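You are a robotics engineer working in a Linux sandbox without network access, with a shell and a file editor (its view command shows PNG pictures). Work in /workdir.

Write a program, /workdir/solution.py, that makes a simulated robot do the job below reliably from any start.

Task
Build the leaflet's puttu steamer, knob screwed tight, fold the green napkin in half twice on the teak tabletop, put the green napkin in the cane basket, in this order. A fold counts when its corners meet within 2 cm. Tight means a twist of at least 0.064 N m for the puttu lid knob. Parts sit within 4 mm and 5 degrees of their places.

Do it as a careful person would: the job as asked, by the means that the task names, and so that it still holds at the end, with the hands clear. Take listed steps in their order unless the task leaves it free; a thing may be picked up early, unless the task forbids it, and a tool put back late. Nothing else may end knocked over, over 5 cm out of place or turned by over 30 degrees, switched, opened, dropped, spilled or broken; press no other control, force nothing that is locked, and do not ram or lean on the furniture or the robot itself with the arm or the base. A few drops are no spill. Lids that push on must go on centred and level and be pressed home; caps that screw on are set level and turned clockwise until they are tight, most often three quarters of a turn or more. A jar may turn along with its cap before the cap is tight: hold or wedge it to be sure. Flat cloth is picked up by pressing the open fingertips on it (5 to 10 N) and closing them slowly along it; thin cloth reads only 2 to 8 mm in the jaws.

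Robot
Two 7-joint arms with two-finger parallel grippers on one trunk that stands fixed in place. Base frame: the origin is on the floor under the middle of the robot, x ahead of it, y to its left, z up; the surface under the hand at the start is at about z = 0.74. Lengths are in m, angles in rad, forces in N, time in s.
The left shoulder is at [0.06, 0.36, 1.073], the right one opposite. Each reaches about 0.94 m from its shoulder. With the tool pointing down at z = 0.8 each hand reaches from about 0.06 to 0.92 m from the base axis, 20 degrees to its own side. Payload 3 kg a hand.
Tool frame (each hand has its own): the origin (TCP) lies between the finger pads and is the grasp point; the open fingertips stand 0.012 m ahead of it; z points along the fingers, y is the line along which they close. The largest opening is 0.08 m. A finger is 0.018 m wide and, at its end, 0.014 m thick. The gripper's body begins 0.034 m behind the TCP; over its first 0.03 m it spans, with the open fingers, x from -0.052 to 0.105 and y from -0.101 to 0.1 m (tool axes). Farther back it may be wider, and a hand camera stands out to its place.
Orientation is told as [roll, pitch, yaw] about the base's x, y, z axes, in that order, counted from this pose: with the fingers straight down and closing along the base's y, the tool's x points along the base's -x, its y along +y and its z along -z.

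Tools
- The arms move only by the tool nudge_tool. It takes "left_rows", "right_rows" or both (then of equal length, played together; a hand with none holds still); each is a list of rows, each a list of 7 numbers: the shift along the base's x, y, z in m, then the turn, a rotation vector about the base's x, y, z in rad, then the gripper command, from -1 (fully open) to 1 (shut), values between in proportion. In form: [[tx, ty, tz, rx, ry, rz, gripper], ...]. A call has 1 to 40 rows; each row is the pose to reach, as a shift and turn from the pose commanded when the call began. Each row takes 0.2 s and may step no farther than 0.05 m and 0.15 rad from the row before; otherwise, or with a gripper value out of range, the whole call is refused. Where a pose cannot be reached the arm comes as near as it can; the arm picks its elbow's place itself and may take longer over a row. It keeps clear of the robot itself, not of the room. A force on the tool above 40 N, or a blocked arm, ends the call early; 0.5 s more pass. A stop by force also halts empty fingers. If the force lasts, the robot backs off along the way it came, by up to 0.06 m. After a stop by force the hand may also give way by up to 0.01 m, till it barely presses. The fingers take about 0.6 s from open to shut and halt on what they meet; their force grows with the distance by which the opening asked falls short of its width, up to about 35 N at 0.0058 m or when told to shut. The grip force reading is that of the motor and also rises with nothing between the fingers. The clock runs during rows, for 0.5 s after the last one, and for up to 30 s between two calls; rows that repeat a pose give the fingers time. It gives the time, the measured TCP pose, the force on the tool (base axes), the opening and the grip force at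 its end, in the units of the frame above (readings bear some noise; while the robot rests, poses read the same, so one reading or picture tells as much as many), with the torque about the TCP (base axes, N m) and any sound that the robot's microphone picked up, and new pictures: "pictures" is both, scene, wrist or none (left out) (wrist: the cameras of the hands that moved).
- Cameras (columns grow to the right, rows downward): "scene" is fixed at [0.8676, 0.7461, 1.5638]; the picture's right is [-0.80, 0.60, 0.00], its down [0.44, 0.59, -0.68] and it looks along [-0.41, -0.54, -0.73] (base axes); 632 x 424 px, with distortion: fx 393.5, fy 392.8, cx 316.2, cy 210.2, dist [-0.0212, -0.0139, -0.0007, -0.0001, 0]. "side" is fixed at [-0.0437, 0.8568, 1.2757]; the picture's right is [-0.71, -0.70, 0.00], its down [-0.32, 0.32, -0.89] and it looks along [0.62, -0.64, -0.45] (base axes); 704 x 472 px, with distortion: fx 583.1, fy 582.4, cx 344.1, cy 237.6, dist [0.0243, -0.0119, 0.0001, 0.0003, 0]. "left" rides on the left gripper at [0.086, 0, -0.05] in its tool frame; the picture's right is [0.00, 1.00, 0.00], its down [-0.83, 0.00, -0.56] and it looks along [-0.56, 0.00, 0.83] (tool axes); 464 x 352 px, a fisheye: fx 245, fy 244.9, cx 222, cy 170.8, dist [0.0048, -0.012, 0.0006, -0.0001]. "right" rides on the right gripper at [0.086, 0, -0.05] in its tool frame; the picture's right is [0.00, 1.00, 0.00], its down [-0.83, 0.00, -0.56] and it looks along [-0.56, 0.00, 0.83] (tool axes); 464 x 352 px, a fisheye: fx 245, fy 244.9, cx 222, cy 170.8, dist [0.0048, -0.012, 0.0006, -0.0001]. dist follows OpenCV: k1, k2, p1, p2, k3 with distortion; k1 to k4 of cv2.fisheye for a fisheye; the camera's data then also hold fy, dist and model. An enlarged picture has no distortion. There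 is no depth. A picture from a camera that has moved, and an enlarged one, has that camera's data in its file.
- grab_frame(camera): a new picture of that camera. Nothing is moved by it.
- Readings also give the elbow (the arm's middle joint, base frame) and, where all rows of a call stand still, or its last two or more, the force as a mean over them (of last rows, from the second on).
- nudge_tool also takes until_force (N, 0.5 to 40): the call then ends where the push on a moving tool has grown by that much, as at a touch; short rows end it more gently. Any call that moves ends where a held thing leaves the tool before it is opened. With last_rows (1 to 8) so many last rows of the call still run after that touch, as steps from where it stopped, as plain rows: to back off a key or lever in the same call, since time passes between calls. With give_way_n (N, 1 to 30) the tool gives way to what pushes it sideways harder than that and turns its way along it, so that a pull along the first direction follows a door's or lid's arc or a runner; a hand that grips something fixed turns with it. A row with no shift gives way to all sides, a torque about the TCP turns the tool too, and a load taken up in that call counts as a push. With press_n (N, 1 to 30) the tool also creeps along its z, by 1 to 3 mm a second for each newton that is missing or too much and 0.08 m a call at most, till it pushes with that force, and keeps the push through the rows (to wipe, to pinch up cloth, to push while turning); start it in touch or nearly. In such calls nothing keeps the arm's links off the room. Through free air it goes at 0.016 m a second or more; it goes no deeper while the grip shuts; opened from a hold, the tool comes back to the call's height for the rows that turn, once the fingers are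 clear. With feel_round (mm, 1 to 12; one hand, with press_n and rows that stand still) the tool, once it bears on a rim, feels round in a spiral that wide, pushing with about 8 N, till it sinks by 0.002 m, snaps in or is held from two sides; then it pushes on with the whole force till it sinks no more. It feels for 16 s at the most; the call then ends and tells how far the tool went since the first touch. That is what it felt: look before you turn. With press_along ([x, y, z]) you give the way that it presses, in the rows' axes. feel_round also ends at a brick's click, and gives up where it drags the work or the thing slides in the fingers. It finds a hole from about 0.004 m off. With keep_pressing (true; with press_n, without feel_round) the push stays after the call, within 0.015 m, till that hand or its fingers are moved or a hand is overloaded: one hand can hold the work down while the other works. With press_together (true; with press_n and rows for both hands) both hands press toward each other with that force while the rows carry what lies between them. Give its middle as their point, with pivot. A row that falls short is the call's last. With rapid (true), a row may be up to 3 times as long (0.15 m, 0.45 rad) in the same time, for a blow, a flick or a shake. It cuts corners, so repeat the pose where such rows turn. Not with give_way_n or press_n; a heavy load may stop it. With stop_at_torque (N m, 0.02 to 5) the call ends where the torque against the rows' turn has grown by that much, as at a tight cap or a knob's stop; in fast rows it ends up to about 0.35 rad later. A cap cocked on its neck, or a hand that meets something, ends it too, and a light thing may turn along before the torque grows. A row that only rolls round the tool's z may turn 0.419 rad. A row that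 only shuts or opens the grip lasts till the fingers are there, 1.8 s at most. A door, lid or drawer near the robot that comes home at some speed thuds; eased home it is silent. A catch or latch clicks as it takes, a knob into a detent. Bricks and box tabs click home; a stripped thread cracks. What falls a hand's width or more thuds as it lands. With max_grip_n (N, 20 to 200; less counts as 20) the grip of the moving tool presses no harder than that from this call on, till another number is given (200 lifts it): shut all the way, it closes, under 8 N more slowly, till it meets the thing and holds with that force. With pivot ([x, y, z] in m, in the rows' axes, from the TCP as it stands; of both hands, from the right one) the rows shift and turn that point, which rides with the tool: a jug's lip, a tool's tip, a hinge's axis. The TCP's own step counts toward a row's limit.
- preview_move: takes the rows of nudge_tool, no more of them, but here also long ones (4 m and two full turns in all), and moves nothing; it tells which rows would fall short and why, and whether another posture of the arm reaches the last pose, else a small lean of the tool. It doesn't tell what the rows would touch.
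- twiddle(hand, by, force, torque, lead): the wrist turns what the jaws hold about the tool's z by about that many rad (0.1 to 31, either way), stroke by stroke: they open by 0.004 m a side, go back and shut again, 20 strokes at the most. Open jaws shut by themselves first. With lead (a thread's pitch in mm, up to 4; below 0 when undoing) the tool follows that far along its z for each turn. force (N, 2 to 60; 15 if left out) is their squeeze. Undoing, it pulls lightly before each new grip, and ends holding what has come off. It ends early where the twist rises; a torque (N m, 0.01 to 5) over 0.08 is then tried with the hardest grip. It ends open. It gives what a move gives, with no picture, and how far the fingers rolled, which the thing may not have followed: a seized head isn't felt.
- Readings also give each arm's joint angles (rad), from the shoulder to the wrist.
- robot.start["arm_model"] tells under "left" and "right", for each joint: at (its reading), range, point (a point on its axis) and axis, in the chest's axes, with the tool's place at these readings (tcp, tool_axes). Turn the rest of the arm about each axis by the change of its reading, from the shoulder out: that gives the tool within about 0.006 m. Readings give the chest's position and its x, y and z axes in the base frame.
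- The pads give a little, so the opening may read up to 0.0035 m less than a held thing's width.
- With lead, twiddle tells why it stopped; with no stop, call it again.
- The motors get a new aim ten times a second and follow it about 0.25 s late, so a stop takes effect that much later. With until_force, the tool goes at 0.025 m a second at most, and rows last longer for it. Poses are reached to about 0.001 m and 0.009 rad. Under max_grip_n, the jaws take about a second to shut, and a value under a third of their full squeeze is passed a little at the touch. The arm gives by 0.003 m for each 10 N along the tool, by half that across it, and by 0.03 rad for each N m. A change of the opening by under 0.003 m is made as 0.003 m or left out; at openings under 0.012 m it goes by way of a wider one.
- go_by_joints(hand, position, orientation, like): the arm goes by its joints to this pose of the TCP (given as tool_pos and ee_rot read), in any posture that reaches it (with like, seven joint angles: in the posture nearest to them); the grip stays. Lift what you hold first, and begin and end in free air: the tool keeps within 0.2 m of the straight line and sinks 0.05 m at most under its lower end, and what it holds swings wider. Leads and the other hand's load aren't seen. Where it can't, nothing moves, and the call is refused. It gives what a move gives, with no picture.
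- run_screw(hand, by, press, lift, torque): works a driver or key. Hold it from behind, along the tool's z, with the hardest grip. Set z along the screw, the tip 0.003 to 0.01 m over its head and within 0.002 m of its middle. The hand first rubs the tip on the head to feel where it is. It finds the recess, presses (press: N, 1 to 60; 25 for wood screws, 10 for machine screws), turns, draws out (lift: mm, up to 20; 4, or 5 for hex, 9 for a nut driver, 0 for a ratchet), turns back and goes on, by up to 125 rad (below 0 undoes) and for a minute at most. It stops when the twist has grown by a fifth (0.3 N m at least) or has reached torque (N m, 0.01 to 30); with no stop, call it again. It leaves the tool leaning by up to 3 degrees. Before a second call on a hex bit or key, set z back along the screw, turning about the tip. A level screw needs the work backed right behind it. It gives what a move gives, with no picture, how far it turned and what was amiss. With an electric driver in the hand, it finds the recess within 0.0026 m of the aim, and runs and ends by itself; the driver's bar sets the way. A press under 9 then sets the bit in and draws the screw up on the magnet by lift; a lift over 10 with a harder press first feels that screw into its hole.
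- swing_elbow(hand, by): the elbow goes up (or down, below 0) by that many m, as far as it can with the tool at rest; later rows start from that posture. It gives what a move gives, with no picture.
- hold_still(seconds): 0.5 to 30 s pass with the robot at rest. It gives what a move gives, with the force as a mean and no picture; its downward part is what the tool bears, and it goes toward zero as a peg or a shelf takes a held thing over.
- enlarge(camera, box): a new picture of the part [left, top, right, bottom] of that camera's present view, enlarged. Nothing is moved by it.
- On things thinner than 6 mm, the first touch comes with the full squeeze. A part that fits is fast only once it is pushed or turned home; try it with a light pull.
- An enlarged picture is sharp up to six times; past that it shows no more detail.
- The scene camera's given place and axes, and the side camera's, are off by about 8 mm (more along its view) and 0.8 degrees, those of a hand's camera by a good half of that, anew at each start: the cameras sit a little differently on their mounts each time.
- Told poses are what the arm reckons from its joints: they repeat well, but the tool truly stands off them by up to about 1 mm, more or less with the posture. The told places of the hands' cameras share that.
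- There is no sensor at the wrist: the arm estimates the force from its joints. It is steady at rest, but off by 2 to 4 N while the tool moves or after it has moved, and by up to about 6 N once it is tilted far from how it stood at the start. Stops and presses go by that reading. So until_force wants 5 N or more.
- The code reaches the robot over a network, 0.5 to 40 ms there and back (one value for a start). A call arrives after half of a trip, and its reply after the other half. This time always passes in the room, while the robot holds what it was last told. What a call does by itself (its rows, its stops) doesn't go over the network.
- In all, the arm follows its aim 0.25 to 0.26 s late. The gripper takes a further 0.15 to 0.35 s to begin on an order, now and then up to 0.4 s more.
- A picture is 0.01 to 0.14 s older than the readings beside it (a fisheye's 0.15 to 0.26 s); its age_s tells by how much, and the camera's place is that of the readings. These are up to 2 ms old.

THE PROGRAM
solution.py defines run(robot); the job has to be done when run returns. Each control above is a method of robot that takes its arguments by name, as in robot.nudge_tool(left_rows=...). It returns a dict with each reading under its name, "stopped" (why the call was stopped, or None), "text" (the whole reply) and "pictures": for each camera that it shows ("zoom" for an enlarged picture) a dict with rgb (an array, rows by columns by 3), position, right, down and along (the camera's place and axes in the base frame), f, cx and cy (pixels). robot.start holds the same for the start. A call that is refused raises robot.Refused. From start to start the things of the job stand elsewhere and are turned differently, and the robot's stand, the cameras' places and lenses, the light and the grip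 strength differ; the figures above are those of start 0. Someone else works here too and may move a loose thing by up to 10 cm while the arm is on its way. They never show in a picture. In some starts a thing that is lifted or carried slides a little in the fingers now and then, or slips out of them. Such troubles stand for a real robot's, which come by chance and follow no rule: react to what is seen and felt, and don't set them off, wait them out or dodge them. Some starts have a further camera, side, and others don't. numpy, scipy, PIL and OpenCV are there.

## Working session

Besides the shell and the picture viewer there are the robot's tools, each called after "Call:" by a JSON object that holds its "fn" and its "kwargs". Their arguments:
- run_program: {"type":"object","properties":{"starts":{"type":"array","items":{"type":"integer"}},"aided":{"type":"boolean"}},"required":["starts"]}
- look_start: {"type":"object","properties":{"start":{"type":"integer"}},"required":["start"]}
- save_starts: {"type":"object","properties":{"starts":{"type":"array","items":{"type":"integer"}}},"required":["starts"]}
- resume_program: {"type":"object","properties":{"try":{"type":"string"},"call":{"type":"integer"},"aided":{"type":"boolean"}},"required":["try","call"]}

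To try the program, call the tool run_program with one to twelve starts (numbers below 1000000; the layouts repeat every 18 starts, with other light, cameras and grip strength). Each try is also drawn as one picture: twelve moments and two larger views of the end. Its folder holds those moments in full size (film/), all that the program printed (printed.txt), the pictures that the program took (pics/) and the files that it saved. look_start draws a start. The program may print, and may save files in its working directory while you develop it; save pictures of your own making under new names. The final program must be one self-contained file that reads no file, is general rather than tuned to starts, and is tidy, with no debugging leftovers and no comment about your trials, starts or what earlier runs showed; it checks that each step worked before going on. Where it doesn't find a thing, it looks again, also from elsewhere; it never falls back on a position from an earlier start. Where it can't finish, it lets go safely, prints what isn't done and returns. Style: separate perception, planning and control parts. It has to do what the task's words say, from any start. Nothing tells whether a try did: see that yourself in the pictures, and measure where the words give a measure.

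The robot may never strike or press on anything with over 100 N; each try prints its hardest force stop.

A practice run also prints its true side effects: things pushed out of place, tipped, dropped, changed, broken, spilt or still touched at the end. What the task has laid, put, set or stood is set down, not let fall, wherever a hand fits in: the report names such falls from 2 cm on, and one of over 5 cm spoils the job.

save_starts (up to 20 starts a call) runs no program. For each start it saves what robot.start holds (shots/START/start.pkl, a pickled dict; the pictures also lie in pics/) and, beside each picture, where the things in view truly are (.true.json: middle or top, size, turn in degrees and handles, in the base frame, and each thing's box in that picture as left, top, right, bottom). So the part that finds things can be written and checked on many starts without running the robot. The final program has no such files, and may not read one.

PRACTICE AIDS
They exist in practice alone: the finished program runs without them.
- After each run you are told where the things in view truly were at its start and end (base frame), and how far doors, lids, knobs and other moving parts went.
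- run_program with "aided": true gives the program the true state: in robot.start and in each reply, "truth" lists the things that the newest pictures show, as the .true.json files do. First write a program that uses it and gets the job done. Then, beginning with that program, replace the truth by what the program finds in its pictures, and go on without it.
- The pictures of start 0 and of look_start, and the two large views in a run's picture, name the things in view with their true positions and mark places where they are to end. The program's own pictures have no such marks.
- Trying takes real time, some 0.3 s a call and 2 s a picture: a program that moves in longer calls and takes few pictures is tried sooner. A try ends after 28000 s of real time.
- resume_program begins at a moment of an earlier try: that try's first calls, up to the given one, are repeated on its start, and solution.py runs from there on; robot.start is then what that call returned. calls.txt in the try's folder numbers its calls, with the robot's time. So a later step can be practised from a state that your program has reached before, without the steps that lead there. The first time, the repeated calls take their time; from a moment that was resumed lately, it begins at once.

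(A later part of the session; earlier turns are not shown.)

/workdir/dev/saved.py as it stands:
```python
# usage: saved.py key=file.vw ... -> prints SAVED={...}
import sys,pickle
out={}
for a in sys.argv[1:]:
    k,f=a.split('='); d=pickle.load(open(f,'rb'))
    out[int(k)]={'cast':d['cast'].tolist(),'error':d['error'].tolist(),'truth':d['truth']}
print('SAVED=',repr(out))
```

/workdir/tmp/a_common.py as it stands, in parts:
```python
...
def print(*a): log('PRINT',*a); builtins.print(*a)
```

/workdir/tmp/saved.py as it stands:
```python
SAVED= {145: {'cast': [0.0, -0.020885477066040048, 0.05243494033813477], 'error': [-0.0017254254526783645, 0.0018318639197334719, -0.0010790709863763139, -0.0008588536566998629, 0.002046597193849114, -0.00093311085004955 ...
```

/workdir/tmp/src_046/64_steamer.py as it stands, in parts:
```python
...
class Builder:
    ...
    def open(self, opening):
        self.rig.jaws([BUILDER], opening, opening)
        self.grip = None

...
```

View /workdir/tmp/a.png

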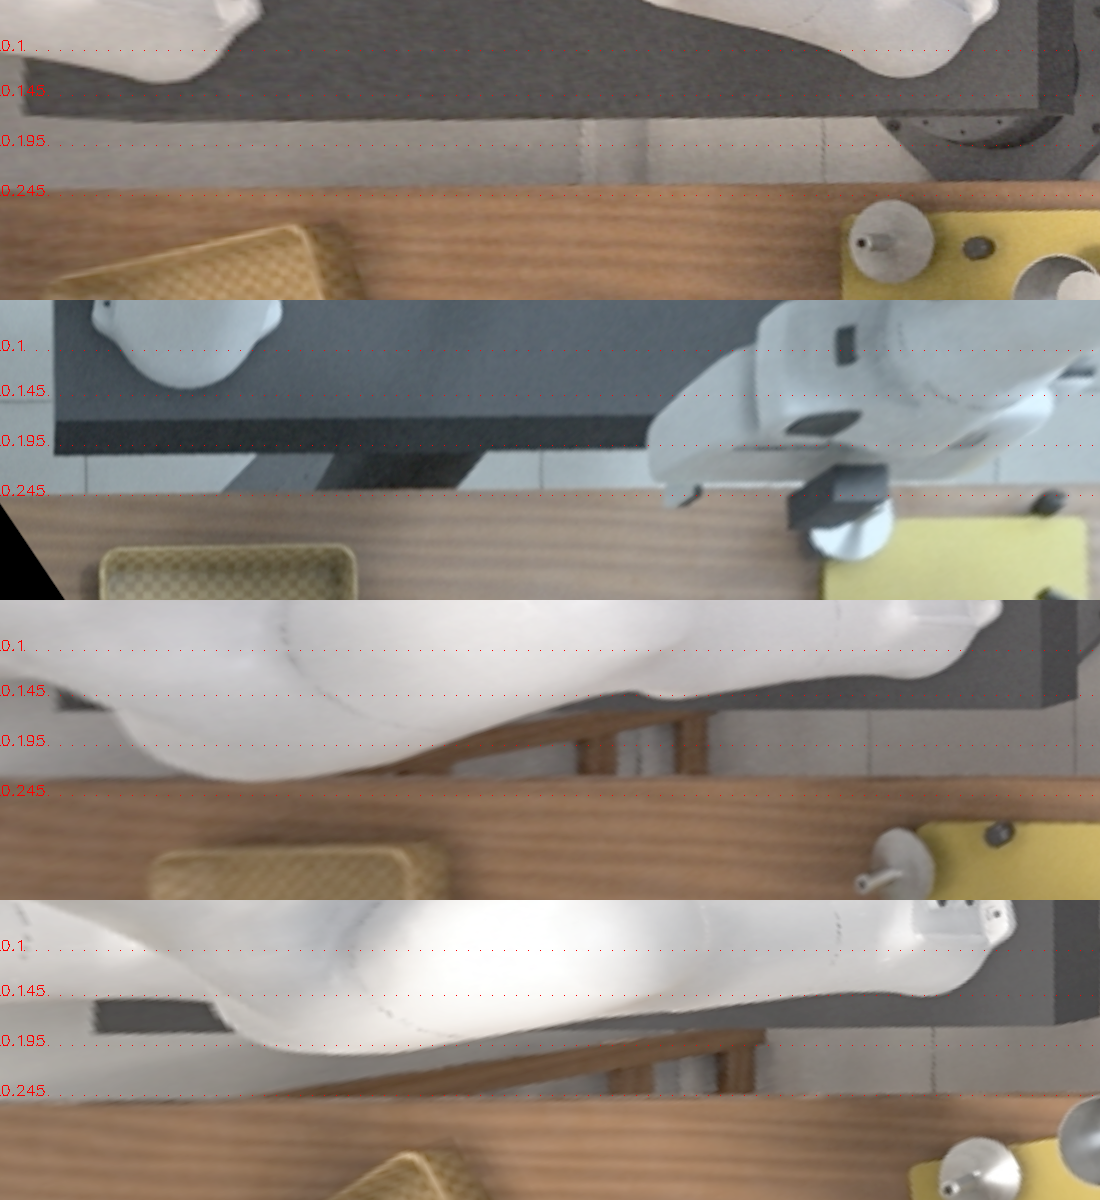

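```bash
cd /workdir && for s in 162 163 164 166 177 179; do echo "== $s"; grep -E "^LOOK|^ PLAN|PRINT|^    |pinch" runs/053_start$s/log.txt | awk '/folds 1/{f=1} f{print}' | sed -E 's/ real [0-9]+//; s/ run .*//' | cut -c1-150 | head -32; done
```

```text
== 162
LOOK n04 share 0.49 folds 1 1 d [8, 11, 342, 347, 348, 353] rect [0.355 0.185]  #132 t 230.7
 PLAN turnover span 0.145 splay 0.0 drag 0.00 pick -14 open side right -1.0 inset 0.02 #133
    edge    x [-5, 0, -347, -353] y [6, 4, 1, 11] z [-1, 4, -1, -1] w [80.0, 80.0] worst 353
  pinch [0.0055, 0.002] z [-2.0, -1.5] #149
    hoist   x [45, 0, -294, -299] y [17, -17, -18, -7] z [-1, 54, -1, -1] w [5.5, 2.0] worst 345
    shares [0.0, 0.22] False
    off     x [357, 333, 8, 3] y [17, 10, 6, 16] z [-1, 2, -1, -1] w [79.8, 80.0] worst 354
PRINT a layer stayed on the table
LOOK n05 share 0.48 folds 1 1 d [11, 25, 325, 330, 349, 354] rect [0.355 0.189]  #173 t 274.6
 PLAN turnover span 0.148 splay 0.0 drag 0.00 pick 165 open side right 1.0 inset 0.02 #174
    edge    x [-1, -6, -331, -355] y [-15, -5, -9, -16] z [-1, -1, 2, -1] w [79.8, 80.0] worst 354
  pinch [0.0032, 0.0038] z [-1.6, -1.1] #189
    hoist   x [2, 2, -273, -292] y [5, 13, 13, 10] z [54, 56, 4, -1] w [3.2, 3.8] worst 300
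    shares [0.0, 0.0] True
    placed  x [36, 36, 18, 9] y [-15, -7, 0, -3] z [5, 7, 7, -1] w [3.2, 3.8] worst 30
    swept   x [2, -2, 14, 6] y [-14, -6, 1, -3] z [4, 5, -1, -1] w [40.3, 39.7] worst 20
    raised  x [9, 4, 14, 6] y [-14, -7, 1, -3] z [14, 13, -1, -1] w [40.3, 39.7] worst 22
    iron0   x [2, -3, 13, 6] y [-14, -6, 1, -3] z [0, -2, -1, -2] w [40.3, 40.0] worst 18
    off     x [7, 2, 14, 7] y [-14, -6, 1, -3] z [12, 11, -1, -1] w [80.0, 79.8] worst 21
LOOK n06 share 0.25 folds 2 1 d [8, 10, 14, 17, 18, 21] rect [0.192 0.183]  #221 t 327.4
    before  x [0, -5, 6, 0] y [-11, -3, 4, 0] z [13, 12, 0, 0] w [80.0, 79.8] worst 21
 PLAN stow span 0.149 pick 168 end [ 0.1368 -0.3025] ang 173 sweep 5
  pinch [0.0023, 0.009] z [-1.1, -1.1] #244
    hangs   x [7, 11, 15, 16] y [51, 43, 70, 71] z [-154, -169, -172, -176] w [2.3, 7.8] worst 30
    laid    x [5, 23, -8, 0] y [-7, -47, 0, 0] z [4, 1, 3, 0] w [2.3, 7.8] worst 56
    after   x [5, 27, -7, 0] y [-3, -44, 0, 0] z [3, 1, 3, 0] w [80.0, 80.0] worst 56
LOOK n07 share 0.25 folds 2 1 d [7, 8, 13, 46, 51, 56] rect [0.185 0.182]  #270 t 381.1
== 163
LOOK n05 share 0.48 folds 1 1 d [12, 33, 349, 350, 355, 358] rect [0.36  0.179]  #169 t 291.4
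 PLAN turnover span 0.132 splay 0.2 drag 0.12 pick -178 open side left -1.0 inset 0.034 #170
    edge    x [0, -6, -356, -355] y [-1, 31, 27, 19] z [-1, 2, 11, 2] w [79.8, 79.4] worst 358
  pinch [0.003, 0.0023] z [-1.0, -1.6] #187
    hoist   x [3, 1, -314, -310] y [-26, -5, -9, -18] z [58, 60, 12, 3] w [1.9, 2.3] worst 321
    shares [1.0] False
    off     x [346, 338, -5, 0] y [14, 36, 12, 5] z [-7, 5, 12, 3] w [80.2, 80.2] worst 352
PRINT a layer stayed on the table
LOOK n06 share 0.46 folds 1 1 d [12, 26, 339, 344, 346, 352] rect [0.351 0.176]  #214 t 342.4
PRINT the hands have no room for the second fold
LOOK n07 share 0.46 folds 0 0 d [12, 26, 339, 344, 346, 352] rect [0.351 0.176]  #217 t 345.8
    try: f(P)
         ~^^^
    if F.advance(): log('STOWED',dists()[1]); return
       ~~~~~~~~~^^
    (self.improve, self.fold_again, self.stow)[len(self.folds)](napkin)
    ~~~~~~~~~~~~~~~~~~~~~~~~~~~~~~~~~~~~~~~~~~~~~~~~~~~~~~~~~~~^^^^^^^^
    if SH.get('two'): raise SystemError('enough')
                      ^^^^^^^^^^^^^^^^^^^^^^^^^^^
== 164
LOOK n04 share 0.49 folds 1 1 d [5, 10, 353, 355, 355, 356] rect [0.357 0.182]  #138 t 228.2
 PLAN turnover span 0.142 splay 0.0 drag 0.12 pick -156 open side left -1.0 inset 0.02 #139
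    edge    x [-1, -2, -357, -356] y [-1, 4, 5, 15] z [-1, -1, 0, -1] w [80.0, 80.0] worst 356
  pinch [0.0067, 0.0053] z [-1.9, -2.1] #158
    hoist   x [0, 0, -311, -309] y [-20, -17, -21, -11] z [55, 52, -1, -1] w [4.8, 5.1] worst 316
    shares [0.97] False
    off     x [309, 302, 10, 11] y [30, 34, -8, 2] z [-59, -61, -1, -1] w [79.8, 80.0] worst 307
PRINT a layer stayed on the table
LOOK n05 share 0.44 folds 1 1 d [8, 9, 299, 301, 305, 307] rect [0.349 0.182]  #181 t 272.7
PRINT the hands have no room for the second fold
LOOK n06 share 0.44 folds 0 0 d [8, 9, 299, 301, 305, 307] rect [0.349 0.181]  #184 t 276.3
    try: f(P)
         ~^^^
    if F.advance(): log('STOWED',dists()[1]); return
       ~~~~~~~~~^^
    (self.improve, self.fold_again, self.stow)[len(self.folds)](napkin)
    ~~~~~~~~~~~~~~~~~~~~~~~~~~~~~~~~~~~~~~~~~~~~~~~~~~~~~~~~~~~^^^^^^^^
    if SH.get('two'): raise SystemError('enough')
                      ^^^^^^^^^^^^^^^^^^^^^^^^^^^
== 166
LOOK n05 share 0.52 folds 1 1 d [27, 29, 349, 350, 351, 353] rect [0.357 0.193]  #156 t 277.9
 PLAN turnover span 0.141 splay 0.0 drag 0.00 pick -15 open side right -1.0 inset 0.034 #157
    edge    x [0, 1, -351, -349] y [26, 0, 28, 0] z [1, 4, 4, 0] w [79.6, 79.6] worst 353
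  pinch [0.002, 0.0086] z [-0.5, -1.6] #176
    hoist   x [0, 6, -298, -295] y [-6, -30, -7, -35] z [77, 52, 5, 0] w [2.0, 2.7] worst 309
    shares [0.0, 0.0] True
    placed  x [36, 42, 13, 16] y [27, 3, 24, -2] z [32, 7, 4, -1] w [2.0, 2.7] worst 48
    swept   x [-1, 2, 10, 14] y [25, 4, 25, -2] z [2, -1, 0, -1] w [40.2, 40.6] worst 31
    raised  x [-1, 3, 10, 14] y [25, 3, 25, -2] z [1, 6, 0, -1] w [40.2, 40.6] worst 31
    iron1   x [-1, 3, 11, 17] y [24, 1, 25, -4] z [5, 3, 0, -1] w [49.5, 49.5] worst 34
    off     x [-3, 4, 9, 17] y [23, -2, 24, -4] z [1, 3, 0, -1] w [80.0, 79.6] worst 33
LOOK n06 share 0.26 folds 2 1 d [12, 14, 25, 27, 29, 33] rect [0.195 0.189]  #209 t 335.6
    before  x [-13, -12, -1, 0] y [30, 5, 29, 0] z [2, 4, 1, 0] w [80.0, 79.6] worst 33
 PLAN stow span 0.158 pick -4 end [ 0.2349 -0.2591] ang 2 sweep 5
  pinch [0.0086, 0.0117] z [-0.2, -1.6] #232
    hangs   x [7, 8, 30, 21] y [-43, -92, -51, -83] z [-150, -152, -172, -173] w [2.3, 11.7] worst 50
    laid    x [-3, -3, 1, 0] y [24, -7, 37, 0] z [11, 2, 1, 0] w [2.3, 11.3] worst 44
    after   x [-4, -5, -1, 0] y [26, -6, 37, 0] z [10, 2, 0, 0] w [79.6, 79.6] worst 43
LOOK n07 share 0.27 folds 2 0 d [8, 15, 28, 33, 37, 43] rect [0.201 0.183]  #258 t 390.1
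PRINT Fold 2 is not neat and has to be made again.
PRINT Fold 1 is not neat and has to be made again.
    try: f(P)
         ~^^^
    if F.advance(): log('STOWED',dists()[1]); return
       ~~~~~~~~~^^
    (self.improve, self.fold_again, self.stow)[len(self.folds)](napkin)
    ~~~~~~~~~~~~~~~~~~~~~~~~~~~~~~~~~~~~~~~~~~~~~~~~~~~~~~~~~~~^^^^^^^^
    if SH.get('two'): raise SystemError('enough')
                      ^^^^^^^^^^^^^^^^^^^^^^^^^^^
== 177
LOOK n04 share 0.50 folds 1 1 d [8, 14, 338, 344, 347, 353] rect [0.362 0.192]  #128 t 232.3
 PLAN turnover span 0.148 splay 0.2 drag 0.00 pick -0 open side left 1.0 inset 0.02 #129
    edge    x [-12, -3, -350, -356] y [-16, -7, -6, -11] z [12, 17, 0, -1] w [79.5, 80.0] worst 353
  pinch [0.011, 0.0022] z [-0.9, -2.1] #148
    hoist   x [33, 3, -296, -303] y [-5, 11, 13, 8] z [13, 74, 0, -1] w [11.0, 2.0] worst 337
    shares [0.35] False
    off     x [337, 350, 12, 5] y [-24, -5, 2, -3] z [12, 15, 0, -1] w [80.0, 80.0] worst 345
PRINT a layer stayed on the table
LOOK n05 share 0.50 folds 1 1 d [9, 23, 326, 333, 338, 345] rect [0.355 0.192]  #171 t 276.6
 PLAN turnover span 0.148 splay 0.0 drag 0.04 pick 179 open side left -1.0 inset 0.02 #172
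    edge    x [0, -7, -345, -332] y [5, 0, 3, 22] z [-1, 0, 15, 12] w [80.0, 80.0] worst 345
  pinch [0.0045, 0.0027] z [-1.0, -0.8] #188
    hoist   x [2, 0, -298, -286] y [-15, -6, -24, -5] z [53, 72, 15, 12] w [4.5, 2.7] worst 305
    shares [0.0, 0.0] True
    placed  x [36, 36, -1, 12] y [7, 16, -2, 17] z [8, 27, 16, 12] w [4.5, 2.7] worst 42
    swept   x [-12, -11, -14, 2] y [9, 4, 0, 20] z [7, 0, -1, -1] w [39.8, 40.0] worst 26
    raised  x [-4, -10, -14, 2] y [7, 7, 0, 20] z [16, 6, -1, 1] w [39.8, 40.0] worst 26
    iron1   x [-42, -47, -50, -35] y [8, 8, 1, 21] z [11, 0, -1, -1] w [50.0, 49.5] worst 25
    off     x [-40, -46, -49, -34] y [7, 7, 0, 20] z [16, 6, 1, 1] w [80.0, 80.0] worst 25
LOOK n06 share 0.26 folds 2 1 d [9, 12, 18, 19, 21, 25] rect [0.192 0.184]  #222 t 332.6
    before  x [-6, -12, -15, 0] y [-13, -13, -20, 0] z [15, 5, 0, 0] w [80.0, 80.0] worst 25
 PLAN stow span 0.000 pick -179 end [ 0.1517 -0.1891] ang -148 sweep 32
  pinch [0.0035] z [-0.0] #237
    hangs   x [-61, -52, -50, -15] y [-20, -50, -80, -80] z [-142, -155, -155, -156] w [2.0, 80.0] worst 77
    laid    x [1, 4, 4, 0] y [85, -6, -22, 0] z [3, 5, 5, 0] w [2.0, 80.0] worst 107
    after   x [24, 4, 4, 0] y [-13, -6, -22, 0] z [11, 5, 6, 0] w [80.0, 80.0] worst 29
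LOOK n07 share 0.25 folds 2 1 d [9, 15, 21, 22, 23, 29] rect [0.188 0.186]  #258 t 370.5
== 179
LOOK n07 share 0.49 folds 1 1 d [9, 16, 344, 349, 352, 358] rect [0.36  0.182]  #200 t 346.0
 PLAN turnover span 0.131 splay 0.1 drag 0.04 pick -162 open side left -1.0 inset 0.034 #201
    edge    x [-5, -13, -357, -362] y [1, 13, 16, 24] z [3, 10, -1, -1] w [79.6, 80.0] worst 358
  pinch [0.0075, 0.0042] z [-1.1, -1.5] #220
    hoist   x [3, 36, -311, -318] y [-33, -6, -20, -12] z [78, 3, -1, -1] w [7.4, 4.2] worst 354
    shares [0.27] False
    off     x [353, 349, -1, -9] y [11, 17, 7, 16] z [2, 2, -1, -1] w [79.6, 80.0] worst 362
PRINT a layer stayed on the table
LOOK n08 share 0.49 folds 1 1 d [7, 12, 350, 354, 357, 362] rect [0.362 0.18 ]  #244 t 391.9
 PLAN turnover span 0.132 splay 0.0 drag 0.04 pick 16 open side left 1.0 inset 0.034 #245
    edge    x [2, -6, -355, -360] y [-16, -6, -12, -6] z [-1, -1, 2, 2] w [79.6, 80.0] worst 362
  pinch [0.003, 0.0023] z [-1.1, -1.3] #261
    hoist   x [0, 6, -306, -311] y [15, 22, 16, 19] z [52, 51, 2, 3] w [3.0, 2.3] worst 320
    shares [0.0, 0.1] True
    placed  x [36, 42, 8, 4] y [-20, -13, -13, -9] z [5, 5, 4, 7] w [3.1, 2.3] worst 38
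    swept   x [1, -1, 7, 3] y [-13, -2, -3, -1] z [5, 6, -1, 0] w [39.8, 40.0] worst 13
    raised  x [7, 6, 7, 3] y [-13, -4, -3, -1] z [15, 16, 0, 1] w [39.8, 40.0] worst 19
    iron1   x [14, 2, 10, 6] y [-13, 0, -2, 2] z [17, 8, 0, 2] w [49.7, 49.3] worst 22
    off     x [11, 5, 9, 5] y [-7, 1, -1, 3] z [14, 11, 0, 1] w [79.6, 79.6] worst 18
LOOK n09 share 0.25 folds 2 1 d [5, 10, 11, 12, 16, 18] rect [0.185 0.181]  #292 t 445.5
    before  x [9, 0, 5, 0] y [-8, -2, -2, 0] z [13, 10, -1, 0] w [79.6, 79.6] worst 18
 PLAN stow span 0.000 pick -2 end [ 0.2319 -0.2163] ang 2 sweep 4
  pinch [0.0025] z [-0.7] #308
    hangs   x [-19, 8, 70, 45] y [60, 54, 19, 73] z [-160, -174, -168, -171] w [2.5, 79.6] worst 98
    laid    x [-17, -23, 51, 0] y [-33, -35, -61, 0] z [14, 5, 1, 0] w [2.5, 79.6] worst 79
    after   x [-14, -21, 56, 0] y [-35, -37, -61, 0] z [13, 6, 0, 0] w [80.0, 79.6] worst 83
LOOK n10 share 0.24 folds 2 0 d [10, 40, 43, 76, 81, 83] rect [0.206 0.186]  #325 t 483.4
PRINT Fold 2 is not neat and has to be made again.
PRINT Fold 1 is not neat and has to be made again.
    try: f(P)
         ~^^^
    if F.advance(): log('STOWED',dists()[1]); return
```

```bash
cd /workdir && for s in 179 166; do grep -B1 -E "bear_down<pinch" runs/053_start$s/trace.txt | sed -E 's/nudge_tool play //; s/<[a-z_<]*//; s/\{[^}]*\}//; s/ gf [0-9.]+//g; s/ w [0-9.]+//g' | cut -c1-250 | head -24; done
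```

```text
#33 t=69.0 follow  l p [0.474, 0.2143, 0.7571] r [0.002, -0.073, -1.635] F [2.1, 0.1, 1.9] T [0.03, 0.23, 0.01] r p [0.4636, 0.0268, 0.7571] r [0.0, -0.075, 1.51] F [0.0, 1.5, 2.8] T [-0.13, -0.16, 0.06] 
#34 t=69.8 bear_down  l p [0.4742, 0.2142, 0.7559] r [0.004, -0.073, -1.637] F [1.9, 0.8, 4.2] T [-0.08, 0.13, 0.01] r p [0.4636, 0.0269, 0.7551] r [0.0, -0.075, 1.511] F [-0.4, 1.1, 3.0] T [-0.08, -0.22, 0.04] 
#35 t=70.5 bear_down  l p [0.4744, 0.2142, 0.7554] r [0.009, -0.073, -1.637] F [0.9, 0.7, 6.2] T [-0.12, -0.01, 0.06] r p [0.4637, 0.0268, 0.7543] r [-0.002, -0.075, 1.51] F [0.3, 1.1, 5.1] T [-0.1, -0.24, 0.05] 
#36 t=71.2 bear_down  l p [0.4744, 0.2145, 0.7552] r [0.019, -0.072, -1.637] F [0.9, 0.7, 5.7] T [-0.02, 0.02, 0.04] r p [0.4635, 0.0269, 0.754] r [-0.012, -0.08, 1.511] F [0.4, 0.4, 5.3] T [-0.09, -0.19, 0.1] 
#37 t=72.0 bear_down  l p [0.4741, 0.2144, 0.7549] r [0.03, -0.079, -1.639] F [1.4, 1.1, 6.5] T [0.05, -0.04, 0.02] r p [0.4638, 0.0271, 0.7539] r [-0.016, -0.08, 1.512] F [-0.9, -0.3, 9.0] T [-0.14, -0.25, 0.05] 
#38 t=72.7 bear_down  l p [0.4743, 0.2143, 0.7545] r [0.039, -0.071, -1.64] F [0.9, 1.0, 9.1] T [0.03, 0.05, -0.01] r p [0.4638, 0.027, 0.7539] r [-0.016, -0.08, 1.512] F [-0.7, -0.3, 8.2] T [-0.11, -0.25, 0.06] 
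#39 t=73.4 bear_down  l p [0.4742, 0.2144, 0.7546] r [0.042, -0.077, -1.641] F [1.4, 0.0, 7.7] T [0.11, 0.01, -0.05] r p [0.4639, 0.027, 0.7536] r [-0.021, -0.08, 1.511] F [-0.8, 0.7, 8.2] T [-0.21, -0.23, 0.11] 
#40 t=74.1 bear_down  l p [0.4742, 0.2143, 0.7548] r [0.049, -0.075, -1.643] F [1.0, 0.3, 10.7] T [0.14, 0.21, -0.09] r p [0.4639, 0.027, 0.7536] r [-0.021, -0.082, 1.511] F [0.5, 0.9, 10.3] T [-0.19, -0.04, 0.11] 
#41 t=74.9 bear_down  l p [0.4742, 0.2143, 0.7548] r [0.049, -0.075, -1.643] F [1.2, 0.4, 10.7] T [0.13, 0.2, -0.13] r p [0.4639, 0.027, 0.7536] r [-0.021, -0.082, 1.511] F [0.4, 1.1, 10.6] T [-0.18, -0.01, 0.09] 
#42 t=75.6 bear_down  l p [0.4741, 0.2143, 0.7548] r [0.049, -0.075, -1.643] F [1.4, 0.0, 10.5] T [0.13, 0.2, -0.12] r p [0.4638, 0.0269, 0.7537] r [-0.016, -0.08, 1.518] F [0.2, -0.6, 11.1] T [-0.19, -0.32, 0.0] 
#43 t=76.3 bear_down  l p [0.4742, 0.2143, 0.7548] r [0.049, -0.075, -1.643] F [1.2, 0.5, 10.7] T [0.11, 0.19, -0.15] r p [0.4642, 0.027, 0.7536] r [-0.019, -0.08, 1.519] F [-1.3, -0.7, 11.2] T [-0.16, -0.16, 0.05] 
--
#62 t=116.1 follow  l p [0.5742, 0.1103, 0.7561] r [0.0, -0.075, -2.264] F [0.9, 0.8, 0.9] T [0.0, 0.1, -0.02] r p [0.4527, -0.0343, 0.7567] r [-0.005, -0.072, 0.882] F [-0.2, 0.0, 1.0] T [0.0, -0.27, 0.1] 
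#63 t=116.8 bear_down  l p [0.5743, 0.1103, 0.7544] r [0.002, -0.073, -2.264] F [0.0, 0.3, 1.1] T [0.03, -0.05, 0.02] r p [0.4529, -0.0343, 0.7544] r [-0.005, -0.072, 0.883] F [-0.6, 0.3, 0.0] T [-0.03, -0.31, 0.1] 
#64 t=117.6 bear_down  l p [0.5745, 0.1102, 0.7541] r [-0.002, -0.073, -2.264] F [-0.1, 0.8, 4.7] T [0.09, 0.08, 0.01] r p [0.4529, -0.0342, 0.754] r [-0.003, -0.072, 0.883] F [-0.3, -0.2, 2.1] T [0.04, -0.24, 0.12] 
#65 t=118.3 bear_down  l p [0.5745, 0.1102, 0.754] r [-0.002, -0.073, -2.264] F [-0.2, 1.0, 5.2] T [0.11, 0.08, 0.02] r p [0.453, -0.0342, 0.7538] r [0.002, -0.072, 0.885] F [-0.2, -0.3, 5.7] T [-0.04, -0.09, 0.17] 
#66 t=119.0 bear_down  l p [0.5747, 0.1101, 0.754] r [-0.003, -0.073, -2.264] F [-0.8, 0.9, 7.2] T [0.17, 0.13, 0.0] r p [0.4531, -0.034, 0.7536] r [0.007, -0.071, 0.885] F [0.2, -1.3, 8.5] T [-0.03, 0.03, 0.16] 
#67 t=119.7 bear_down  l p [0.5748, 0.1097, 0.7538] r [-0.009, -0.07, -2.264] F [-0.4, 1.2, 7.0] T [0.2, 0.19, 0.0] r p [0.4532, -0.0341, 0.7535] r [0.012, -0.07, 0.885] F [0.0, -0.3, 8.1] T [0.0, 0.05, 0.12] 
#68 t=120.6 bear_down  l p [0.5748, 0.1098, 0.7536] r [-0.014, -0.073, -2.264] F [0.6, 0.5, 7.0] T [0.17, 0.24, 0.02] r p [0.4535, -0.0337, 0.7534] r [0.017, -0.072, 0.878] F [-0.2, -0.5, 8.3] T [-0.17, -0.18, 0.11] 
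#69 t=121.3 bear_down  l p [0.5747, 0.1098, 0.7537] r [-0.018, -0.075, -2.265] F [0.0, 0.2, 7.2] T [0.0, -0.07, -0.04] r p [0.4535, -0.0338, 0.7534] r [0.017, -0.072, 0.878] F [-0.4, -0.3, 8.8] T [-0.2, -0.19, 0.12] 
#70 t=122.0 bear_down  l p [0.5748, 0.1097, 0.7536] r [-0.016, -0.074, -2.267] F [0.3, 0.1, 7.6] T [0.05, 0.01, 0.01] r p [0.4531, -0.0338, 0.7534] r [0.017, -0.073, 0.878] F [0.4, -0.2, 7.6] T [-0.04, -0.1, 0.1] 
#71 t=122.8 bear_down  l p [0.5749, 0.1097, 0.7536] r [-0.015, -0.072, -2.267] F [-0.4, 1.1, 9.2] T [0.07, 0.03, 0.03] r p [0.4532, -0.0338, 0.7535] r [0.019, -0.074, 0.878] F [-2.5, 0.5, 8.4] T [-0.21, -0.28, -0.01] 
#72 t=123.5 bear_down  l p [0.5748, 0.1097, 0.7536] r [-0.015, -0.072, -2.267] F [-0.2, 0.3, 8.7] T [0.1, 0.09, 0.03] r p [0.4534, -0.0339, 0.7534] r [0.017, -0.071, 0.878] F [-1.9, -0.5, 7.7] T [-0.09, -0.16, 0.0] 
--
#34 t=71.1 follow  l p [0.499, 0.1145, 0.7565] r [0.0, 0.0, -1.799] F [-1.1, 0.3, 1.1] T [0.04, -0.2, -0.05] r p [0.4516, -0.0898, 0.7568] r [0.002, 0.0, 1.337] F [0.5, -0.1, 0.7] T [-0.06, -0.04, 0.09] 
#35 t=71.9 bear_down  l p [0.4993, 0.1142, 0.7557] r [0.0, 0.0, -1.799] F [-0.7, 0.3, 4.1] T [0.09, -0.02, -0.01] r p [0.4513, -0.09, 0.7548] r [0.002, 0.0, 1.337] F [0.4, -0.4, 0.5] T [-0.1, -0.08, 0.23] 
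#36 t=72.6 bear_down  l p [0.4995, 0.1142, 0.7554] r [-0.01, -0.007, -1.799] F [-1.2, 0.8, 3.9] T [-0.07, -0.15, -0.01] r p [0.4518, -0.0899, 0.7536] r [-0.003, 0.004, 1.339] F [0.2, -0.3, 2.9] T [-0.07, 0.04, 0.16] 
#37 t=73.3 bear_down  l p [0.4996, 0.1141, 0.755] r [-0.012, -0.007, -1.799] F [-1.6, 1.8, 7.3] T [-0.01, 0.0, -0.06] r p [0.452, -0.0897, 0.7535] r [-0.003, 0.004, 1.339] F [-0.4, -0.6, 5.1] T [-0.12, 0.08, 0.16] 
#38 t=74.1 bear_down  l p [0.4997, 0.1143, 0.7545] r [-0.028, -0.003, -1.799] F [-0.8, 0.3, 7.7] T [-0.1, -0.02, -0.02] r p [0.4521, -0.0897, 0.7533] r [0.003, 0.0, 1.34] F [0.8, 0.9, 4.9] T [-0.05, 0.02, 0.19] 
#39 t=74.8 bear_down  l p [0.4996, 0.1142, 0.7545] r [-0.028, -0.003, -1.799] F [-0.7, 0.4, 7.1] T [-0.09, -0.05, -0.03] r p [0.4521, -0.0898, 0.7532] r [0.005, -0.004, 1.339] F [0.4, 1.2, 7.6] T [-0.1, 0.04, 0.16] 
#40 t=75.5 bear_down  l p [0.4998, 0.1142, 0.7542] r [-0.035, -0.004, -1.804] F [-1.1, 0.4, 7.9] T [-0.1, -0.04, -0.06] r p [0.4521, -0.0898, 0.7532] r [0.007, -0.003, 1.338] F [0.5, 1.2, 7.2] T [-0.09, 0.05, 0.16] 
#41 t=76.2 bear_down  l p [0.5001, 0.114, 0.7541] r [-0.039, -0.003, -1.805] F [-2.4, 1.6, 7.9] T [-0.17, -0.09, -0.02] r p [0.4524, -0.0898, 0.753] r [0.014, 0.0, 1.339] F [0.1, 0.7, 7.6] T [-0.07, 0.02, 0.2] 
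--
#67 t=127.3 follow  l p [0.4875, 0.0985, 0.756] r [0.001, 0.001, -0.897] F [-1.5, -0.4, 0.1] T [0.08, -0.15, 0.04] r p [0.6446, -0.0985, 0.7558] r [0.0, 0.002, 2.243] F [-0.3, 1.3, 0.5] T [-0.18, -0.11, 0.16] 
#68 t=128.0 bear_down  l p [0.4874, 0.0984, 0.7548] r [0.001, 0.001, -0.897] F [-1.8, -0.2, 0.3] T [0.0, -0.25, 0.02] r p [0.6445, -0.0983, 0.7541] r [0.0, 0.004, 2.243] F [-1.0, 1.2, 1.2] T [-0.22, -0.19, 0.12] 
#69 t=128.7 bear_down  l p [0.4873, 0.0982, 0.7536] r [0.003, 0.001, -0.897] F [-2.0, -0.4, 2.1] T [0.13, -0.24, 0.09] r p [0.6446, -0.0982, 0.7538] r [-0.003, 0.003, 2.243] F [-1.5, 0.8, 3.8] T [-0.14, -0.23, 0.19] 
#70 t=129.5 bear_down  l p [0.4876, 0.0982, 0.7534] r [0.009, 0.0, -0.895] F [-2.7, -0.5, 5.0] T [0.19, -0.25, 0.11] r p [0.6448, -0.0981, 0.7536] r [-0.007, 0.003, 2.243] F [-1.5, 0.8, 4.5] T [-0.11, -0.16, 0.16] 
#71 t=130.2 bear_down  l p [0.488, 0.0984, 0.7533] r [0.015, 0.0, -0.893] F [-3.1, -0.8, 7.6] T [0.12, -0.31, 0.09] r p [0.6447, -0.0983, 0.7533] r [-0.014, 0.005, 2.243] F [-1.4, 1.0, 5.4] T [-0.07, -0.18, 0.18] 
#72 t=130.9 bear_down  l p [0.488, 0.0985, 0.7533] r [0.016, -0.002, -0.892] F [-2.2, -2.2, 7.1] T [0.06, -0.17, 0.12] r p [0.6452, -0.0982, 0.7532] r [-0.021, 0.005, 2.244] F [-1.1, 1.0, 5.6] T [-0.05, -0.2, 0.16] 
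#73 t=131.6 bear_down  l p [0.488, 0.0985, 0.7533] r [0.016, -0.002, -0.892] F [-1.6, -2.7, 6.3] T [0.06, -0.17, 0.14] r p [0.6452, -0.0982, 0.7531] r [-0.025, 0.005, 2.244] F [-1.6, 0.8, 8.4] T [-0.06, -0.04, 0.17] 
--
#99 t=181.6 follow  l p [0.7397, 0.1735, 0.7563] r [-0.003, -0.003, -1.818] F [-2.2, -0.5, 0.2] T [-0.03, -0.19, -0.01] r p [0.6841, -0.0463, 0.7565] r [0.002, -0.002, 1.323] F [0.2, 0.4, 0.7] T [-0.17, -0.2, 0.17] 
#100 t=182.3 bear_down  l p [0.7397, 0.1737, 0.7543] r [-0.003, -0.003, -1.817] F [-2.1, -1.3, 0.8] T [-0.02, -0.3, 0.02] r p [0.6842, -0.0462, 0.7545] r [0.002, -0.002, 1.323] F [0.4, 1.1, 0.9] T [-0.2, -0.06, 0.2] 
#101 t=183.0 bear_down  l p [0.7399, 0.1736, 0.754] r [-0.005, -0.003, -1.817] F [-2.7, -1.0, 3.9] T [-0.01, -0.2, 0.03] r p [0.6841, -0.0461, 0.7531] r [0.002, -0.002, 1.323] F [0.1, 1.2, 2.3] T [-0.09, -0.08, 0.28] 
#102 t=183.7 bear_down  l p [0.7401, 0.1736, 0.754] r [-0.005, -0.002, -1.817] F [-2.8, -1.1, 4.3] T [0.02, -0.17, 0.03] r p [0.6845, -0.0459, 0.7529] r [0.009, 0.004, 1.323] F [-0.8, 0.5, 4.1] T [-0.12, -0.08, 0.21] 
#103 t=184.5 bear_down  l p [0.7403, 0.1737, 0.754] r [-0.007, -0.002, -1.817] F [-3.5, -0.6, 6.5] T [0.11, -0.1, 0.06] r p [0.6848, -0.0457, 0.7528] r [0.017, -0.004, 1.323] F [-0.1, 0.6, 4.6] T [-0.21, -0.03, 0.19] 
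#104 t=185.2 bear_down  l p [0.7403, 0.1738, 0.754] r [-0.007, -0.002, -1.817] F [-3.5, -0.9, 6.0] T [0.1, -0.11, 0.06] r p [0.6847, -0.0457, 0.7527] r [0.017, 0.002, 1.323] F [-0.3, 0.5, 6.2] T [-0.16, -0.03, 0.15] 
#105 t=185.9 bear_down  l p [0.7403, 0.1735, 0.7537] r [-0.017, 0.003, -1.819] F [-2.8, 0.4, 7.6] T [0.15, -0.08, -0.04] r p [0.6847, -0.0457, 0.7529] r [0.023, 0.001, 1.323] F [-1.2, 0.9, 6.8] T [-0.3, -0.24, 0.14] 
```

```bash
cd /workdir && cat tmp/e_k2.py | head -60; ls tmp/*.py | tr '\n' ' '; python3 -c "
exec(open('tmp/saved.py').read()); print(SAVED.keys()); print(SAVED[145]['truth']['green napkin'])"
```

```text
L=.034; OPEN=.05; SPAN=.13; EDGE=.018
@guarded
def run(P):
    restore(P,145); g=P.rig; R=P.room; F=Folder(P); N=F.look()
    mid,sides=bounding_rectangle(N.outline); c=snap(g)
    u=mid.R[:,0]*np.sign(mid.R[0,0]); E=frame(mid.p-u*sides[0]/2,heading(u)); side=np.sign((E.inverse()@c)[:,1].mean())
    order=np.argsort((E.inverse()@c)[:,0]); log('rect',sides,'order',order,'open side',side)
    def st(tag,pic=None):
        q=(E.inverse()@snap(g))[order]; log(tag,'x',mm(q[:,0]),'y',mm(q[:,1]),'z',mm(q[:,2]),*['| %s at %s w %.1f F %s'%(h[0],mm(E.inverse()@g.pose(h).p),1000*g.width(h),np.round(g.force(h),1)) for h in HANDS],'#%d'%g.ncall)
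        if pic: wrist(g,pic)
        return q
    st('start')
    def hands(s,h,opening=0.): return {k:pinching(R,E@frame(vec(s,0,h),0),sd,SPAN) for k,sd in (('left',1),('right',-1))}
    def path(pts): return {k:[hands(s,h)[k] for s,h in pts] for k in HANDS}
    picks=hands(L-OPEN/2,0); F.approach(picks,OPEN)
    g.glide({h:[p.raised(.004)] for h,p in picks.items()},speed=.12); g.jaws(HANDS,*[OPEN]*4,press_n=7); st('down','a')
    F.work_jaws(HANDS,[.043,.036,.029,.022],-u,press_n=7); st('22','b')
    F.work_jaws(HANDS,[.014,0,0],-u,press_n=7); st('shut')
    g.follow(path([(L,.02),(L-.09,.03)]),speed=.08,rest=2,go_on=True); q=st('drawn','c')
    far=q[2:,0].mean(); r=.18-L; m=far-.18
    arc=[(m-r*np.cos(a)*k,max(.006,r*np.sin(a)*k)) for a in np.linspace(0,np.pi,13)[2:] for k in [1-.1*np.sin(a)]]
    g.follow(path(arc[:5]),speed=.1,rest=1,go_on=True); st('top'); zoom_at(g,'s1',E@vec(m,0,.05),.25)
    g.follow(path(arc[5:-2]),speed=.1,rest=1,go_on=True); q=st('late','d'); zoom_at(g,'s2',E@vec(m,0,.05),.25)
    far=q[2:,0].mean(); log('far',mm(far))
    g.follow(path([(far-L-.004,.02),(far-L,.005)]),speed=.06,rest=1,go_on=True); st('placed','e')
    F.work_jaws(HANDS,[.014,.025,.036,.05,.05],u); st('open','f')
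    g.follow({h:[g.pose(h).shifted(u*.04)] for h in HANDS},speed=.04,rest=1); st('swept','g')
    g.follow({h:[g.pose(h).raised(.05)] for h in HANDS},speed=.1); g.opening.update({h:FULL_OPENING for h in HANDS})
    g.follow({h:[g.pose(h).shifted(.04*level(g.pose(h).R[:,0])+UP*.08)] for h in HANDS}); st('off'); log('spread',spread(corners()))
    R.napkin=N.outline[::10]-u*.05; N=F.look(); cv2.imwrite('n.png',draw_nap(N,F.view,TRUTH)); zoom_at(g,'s3',N.middle,.14); log('rect',bounding_rectangle(N.outline)[1])
tmp/24_new.py tmp/24_new2.py tmp/a_common.py tmp/c_common.py tmp/cl_short.py tmp/crop.py tmp/d.py tmp/dbgk.py tmp/dry.py tmp/e.py tmp/e1.py tmp/e2.py tmp/e3.py tmp/e4.py tmp/e_asm.py tmp/e_b1.py tmp/e_c2.py tmp/e_c3.py tmp/e_cloth.py tmp/e_f1.py tmp/e_fold.py tmp/e_k2.py tmp/e_k3.py tmp/e_t1.py tmp/f_common.py tmp/k_common.py tmp/lay.py tmp/q.py tmp/saved.py tmp/sheet.py tmp/slab.py dict_keys([145, 153, 144])
{'name': 'green napkin', 'centre': [0.573, 0.197, 0.742], 'corners': [[0.398, 0.282, 0.744], [0.396, 0.116, 0.741], [0.75, 0.115, 0.741], [0.748, 0.28, 0.746]], 'top_z': 0.757, 'own_corners': [[0.748, 0.28, 0.746], [0.398, 0.282, 0.744], [0.393, 0.276, 0.741], [0.748, 0.272, 0.743]], 'lies_open': 0.48}
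```

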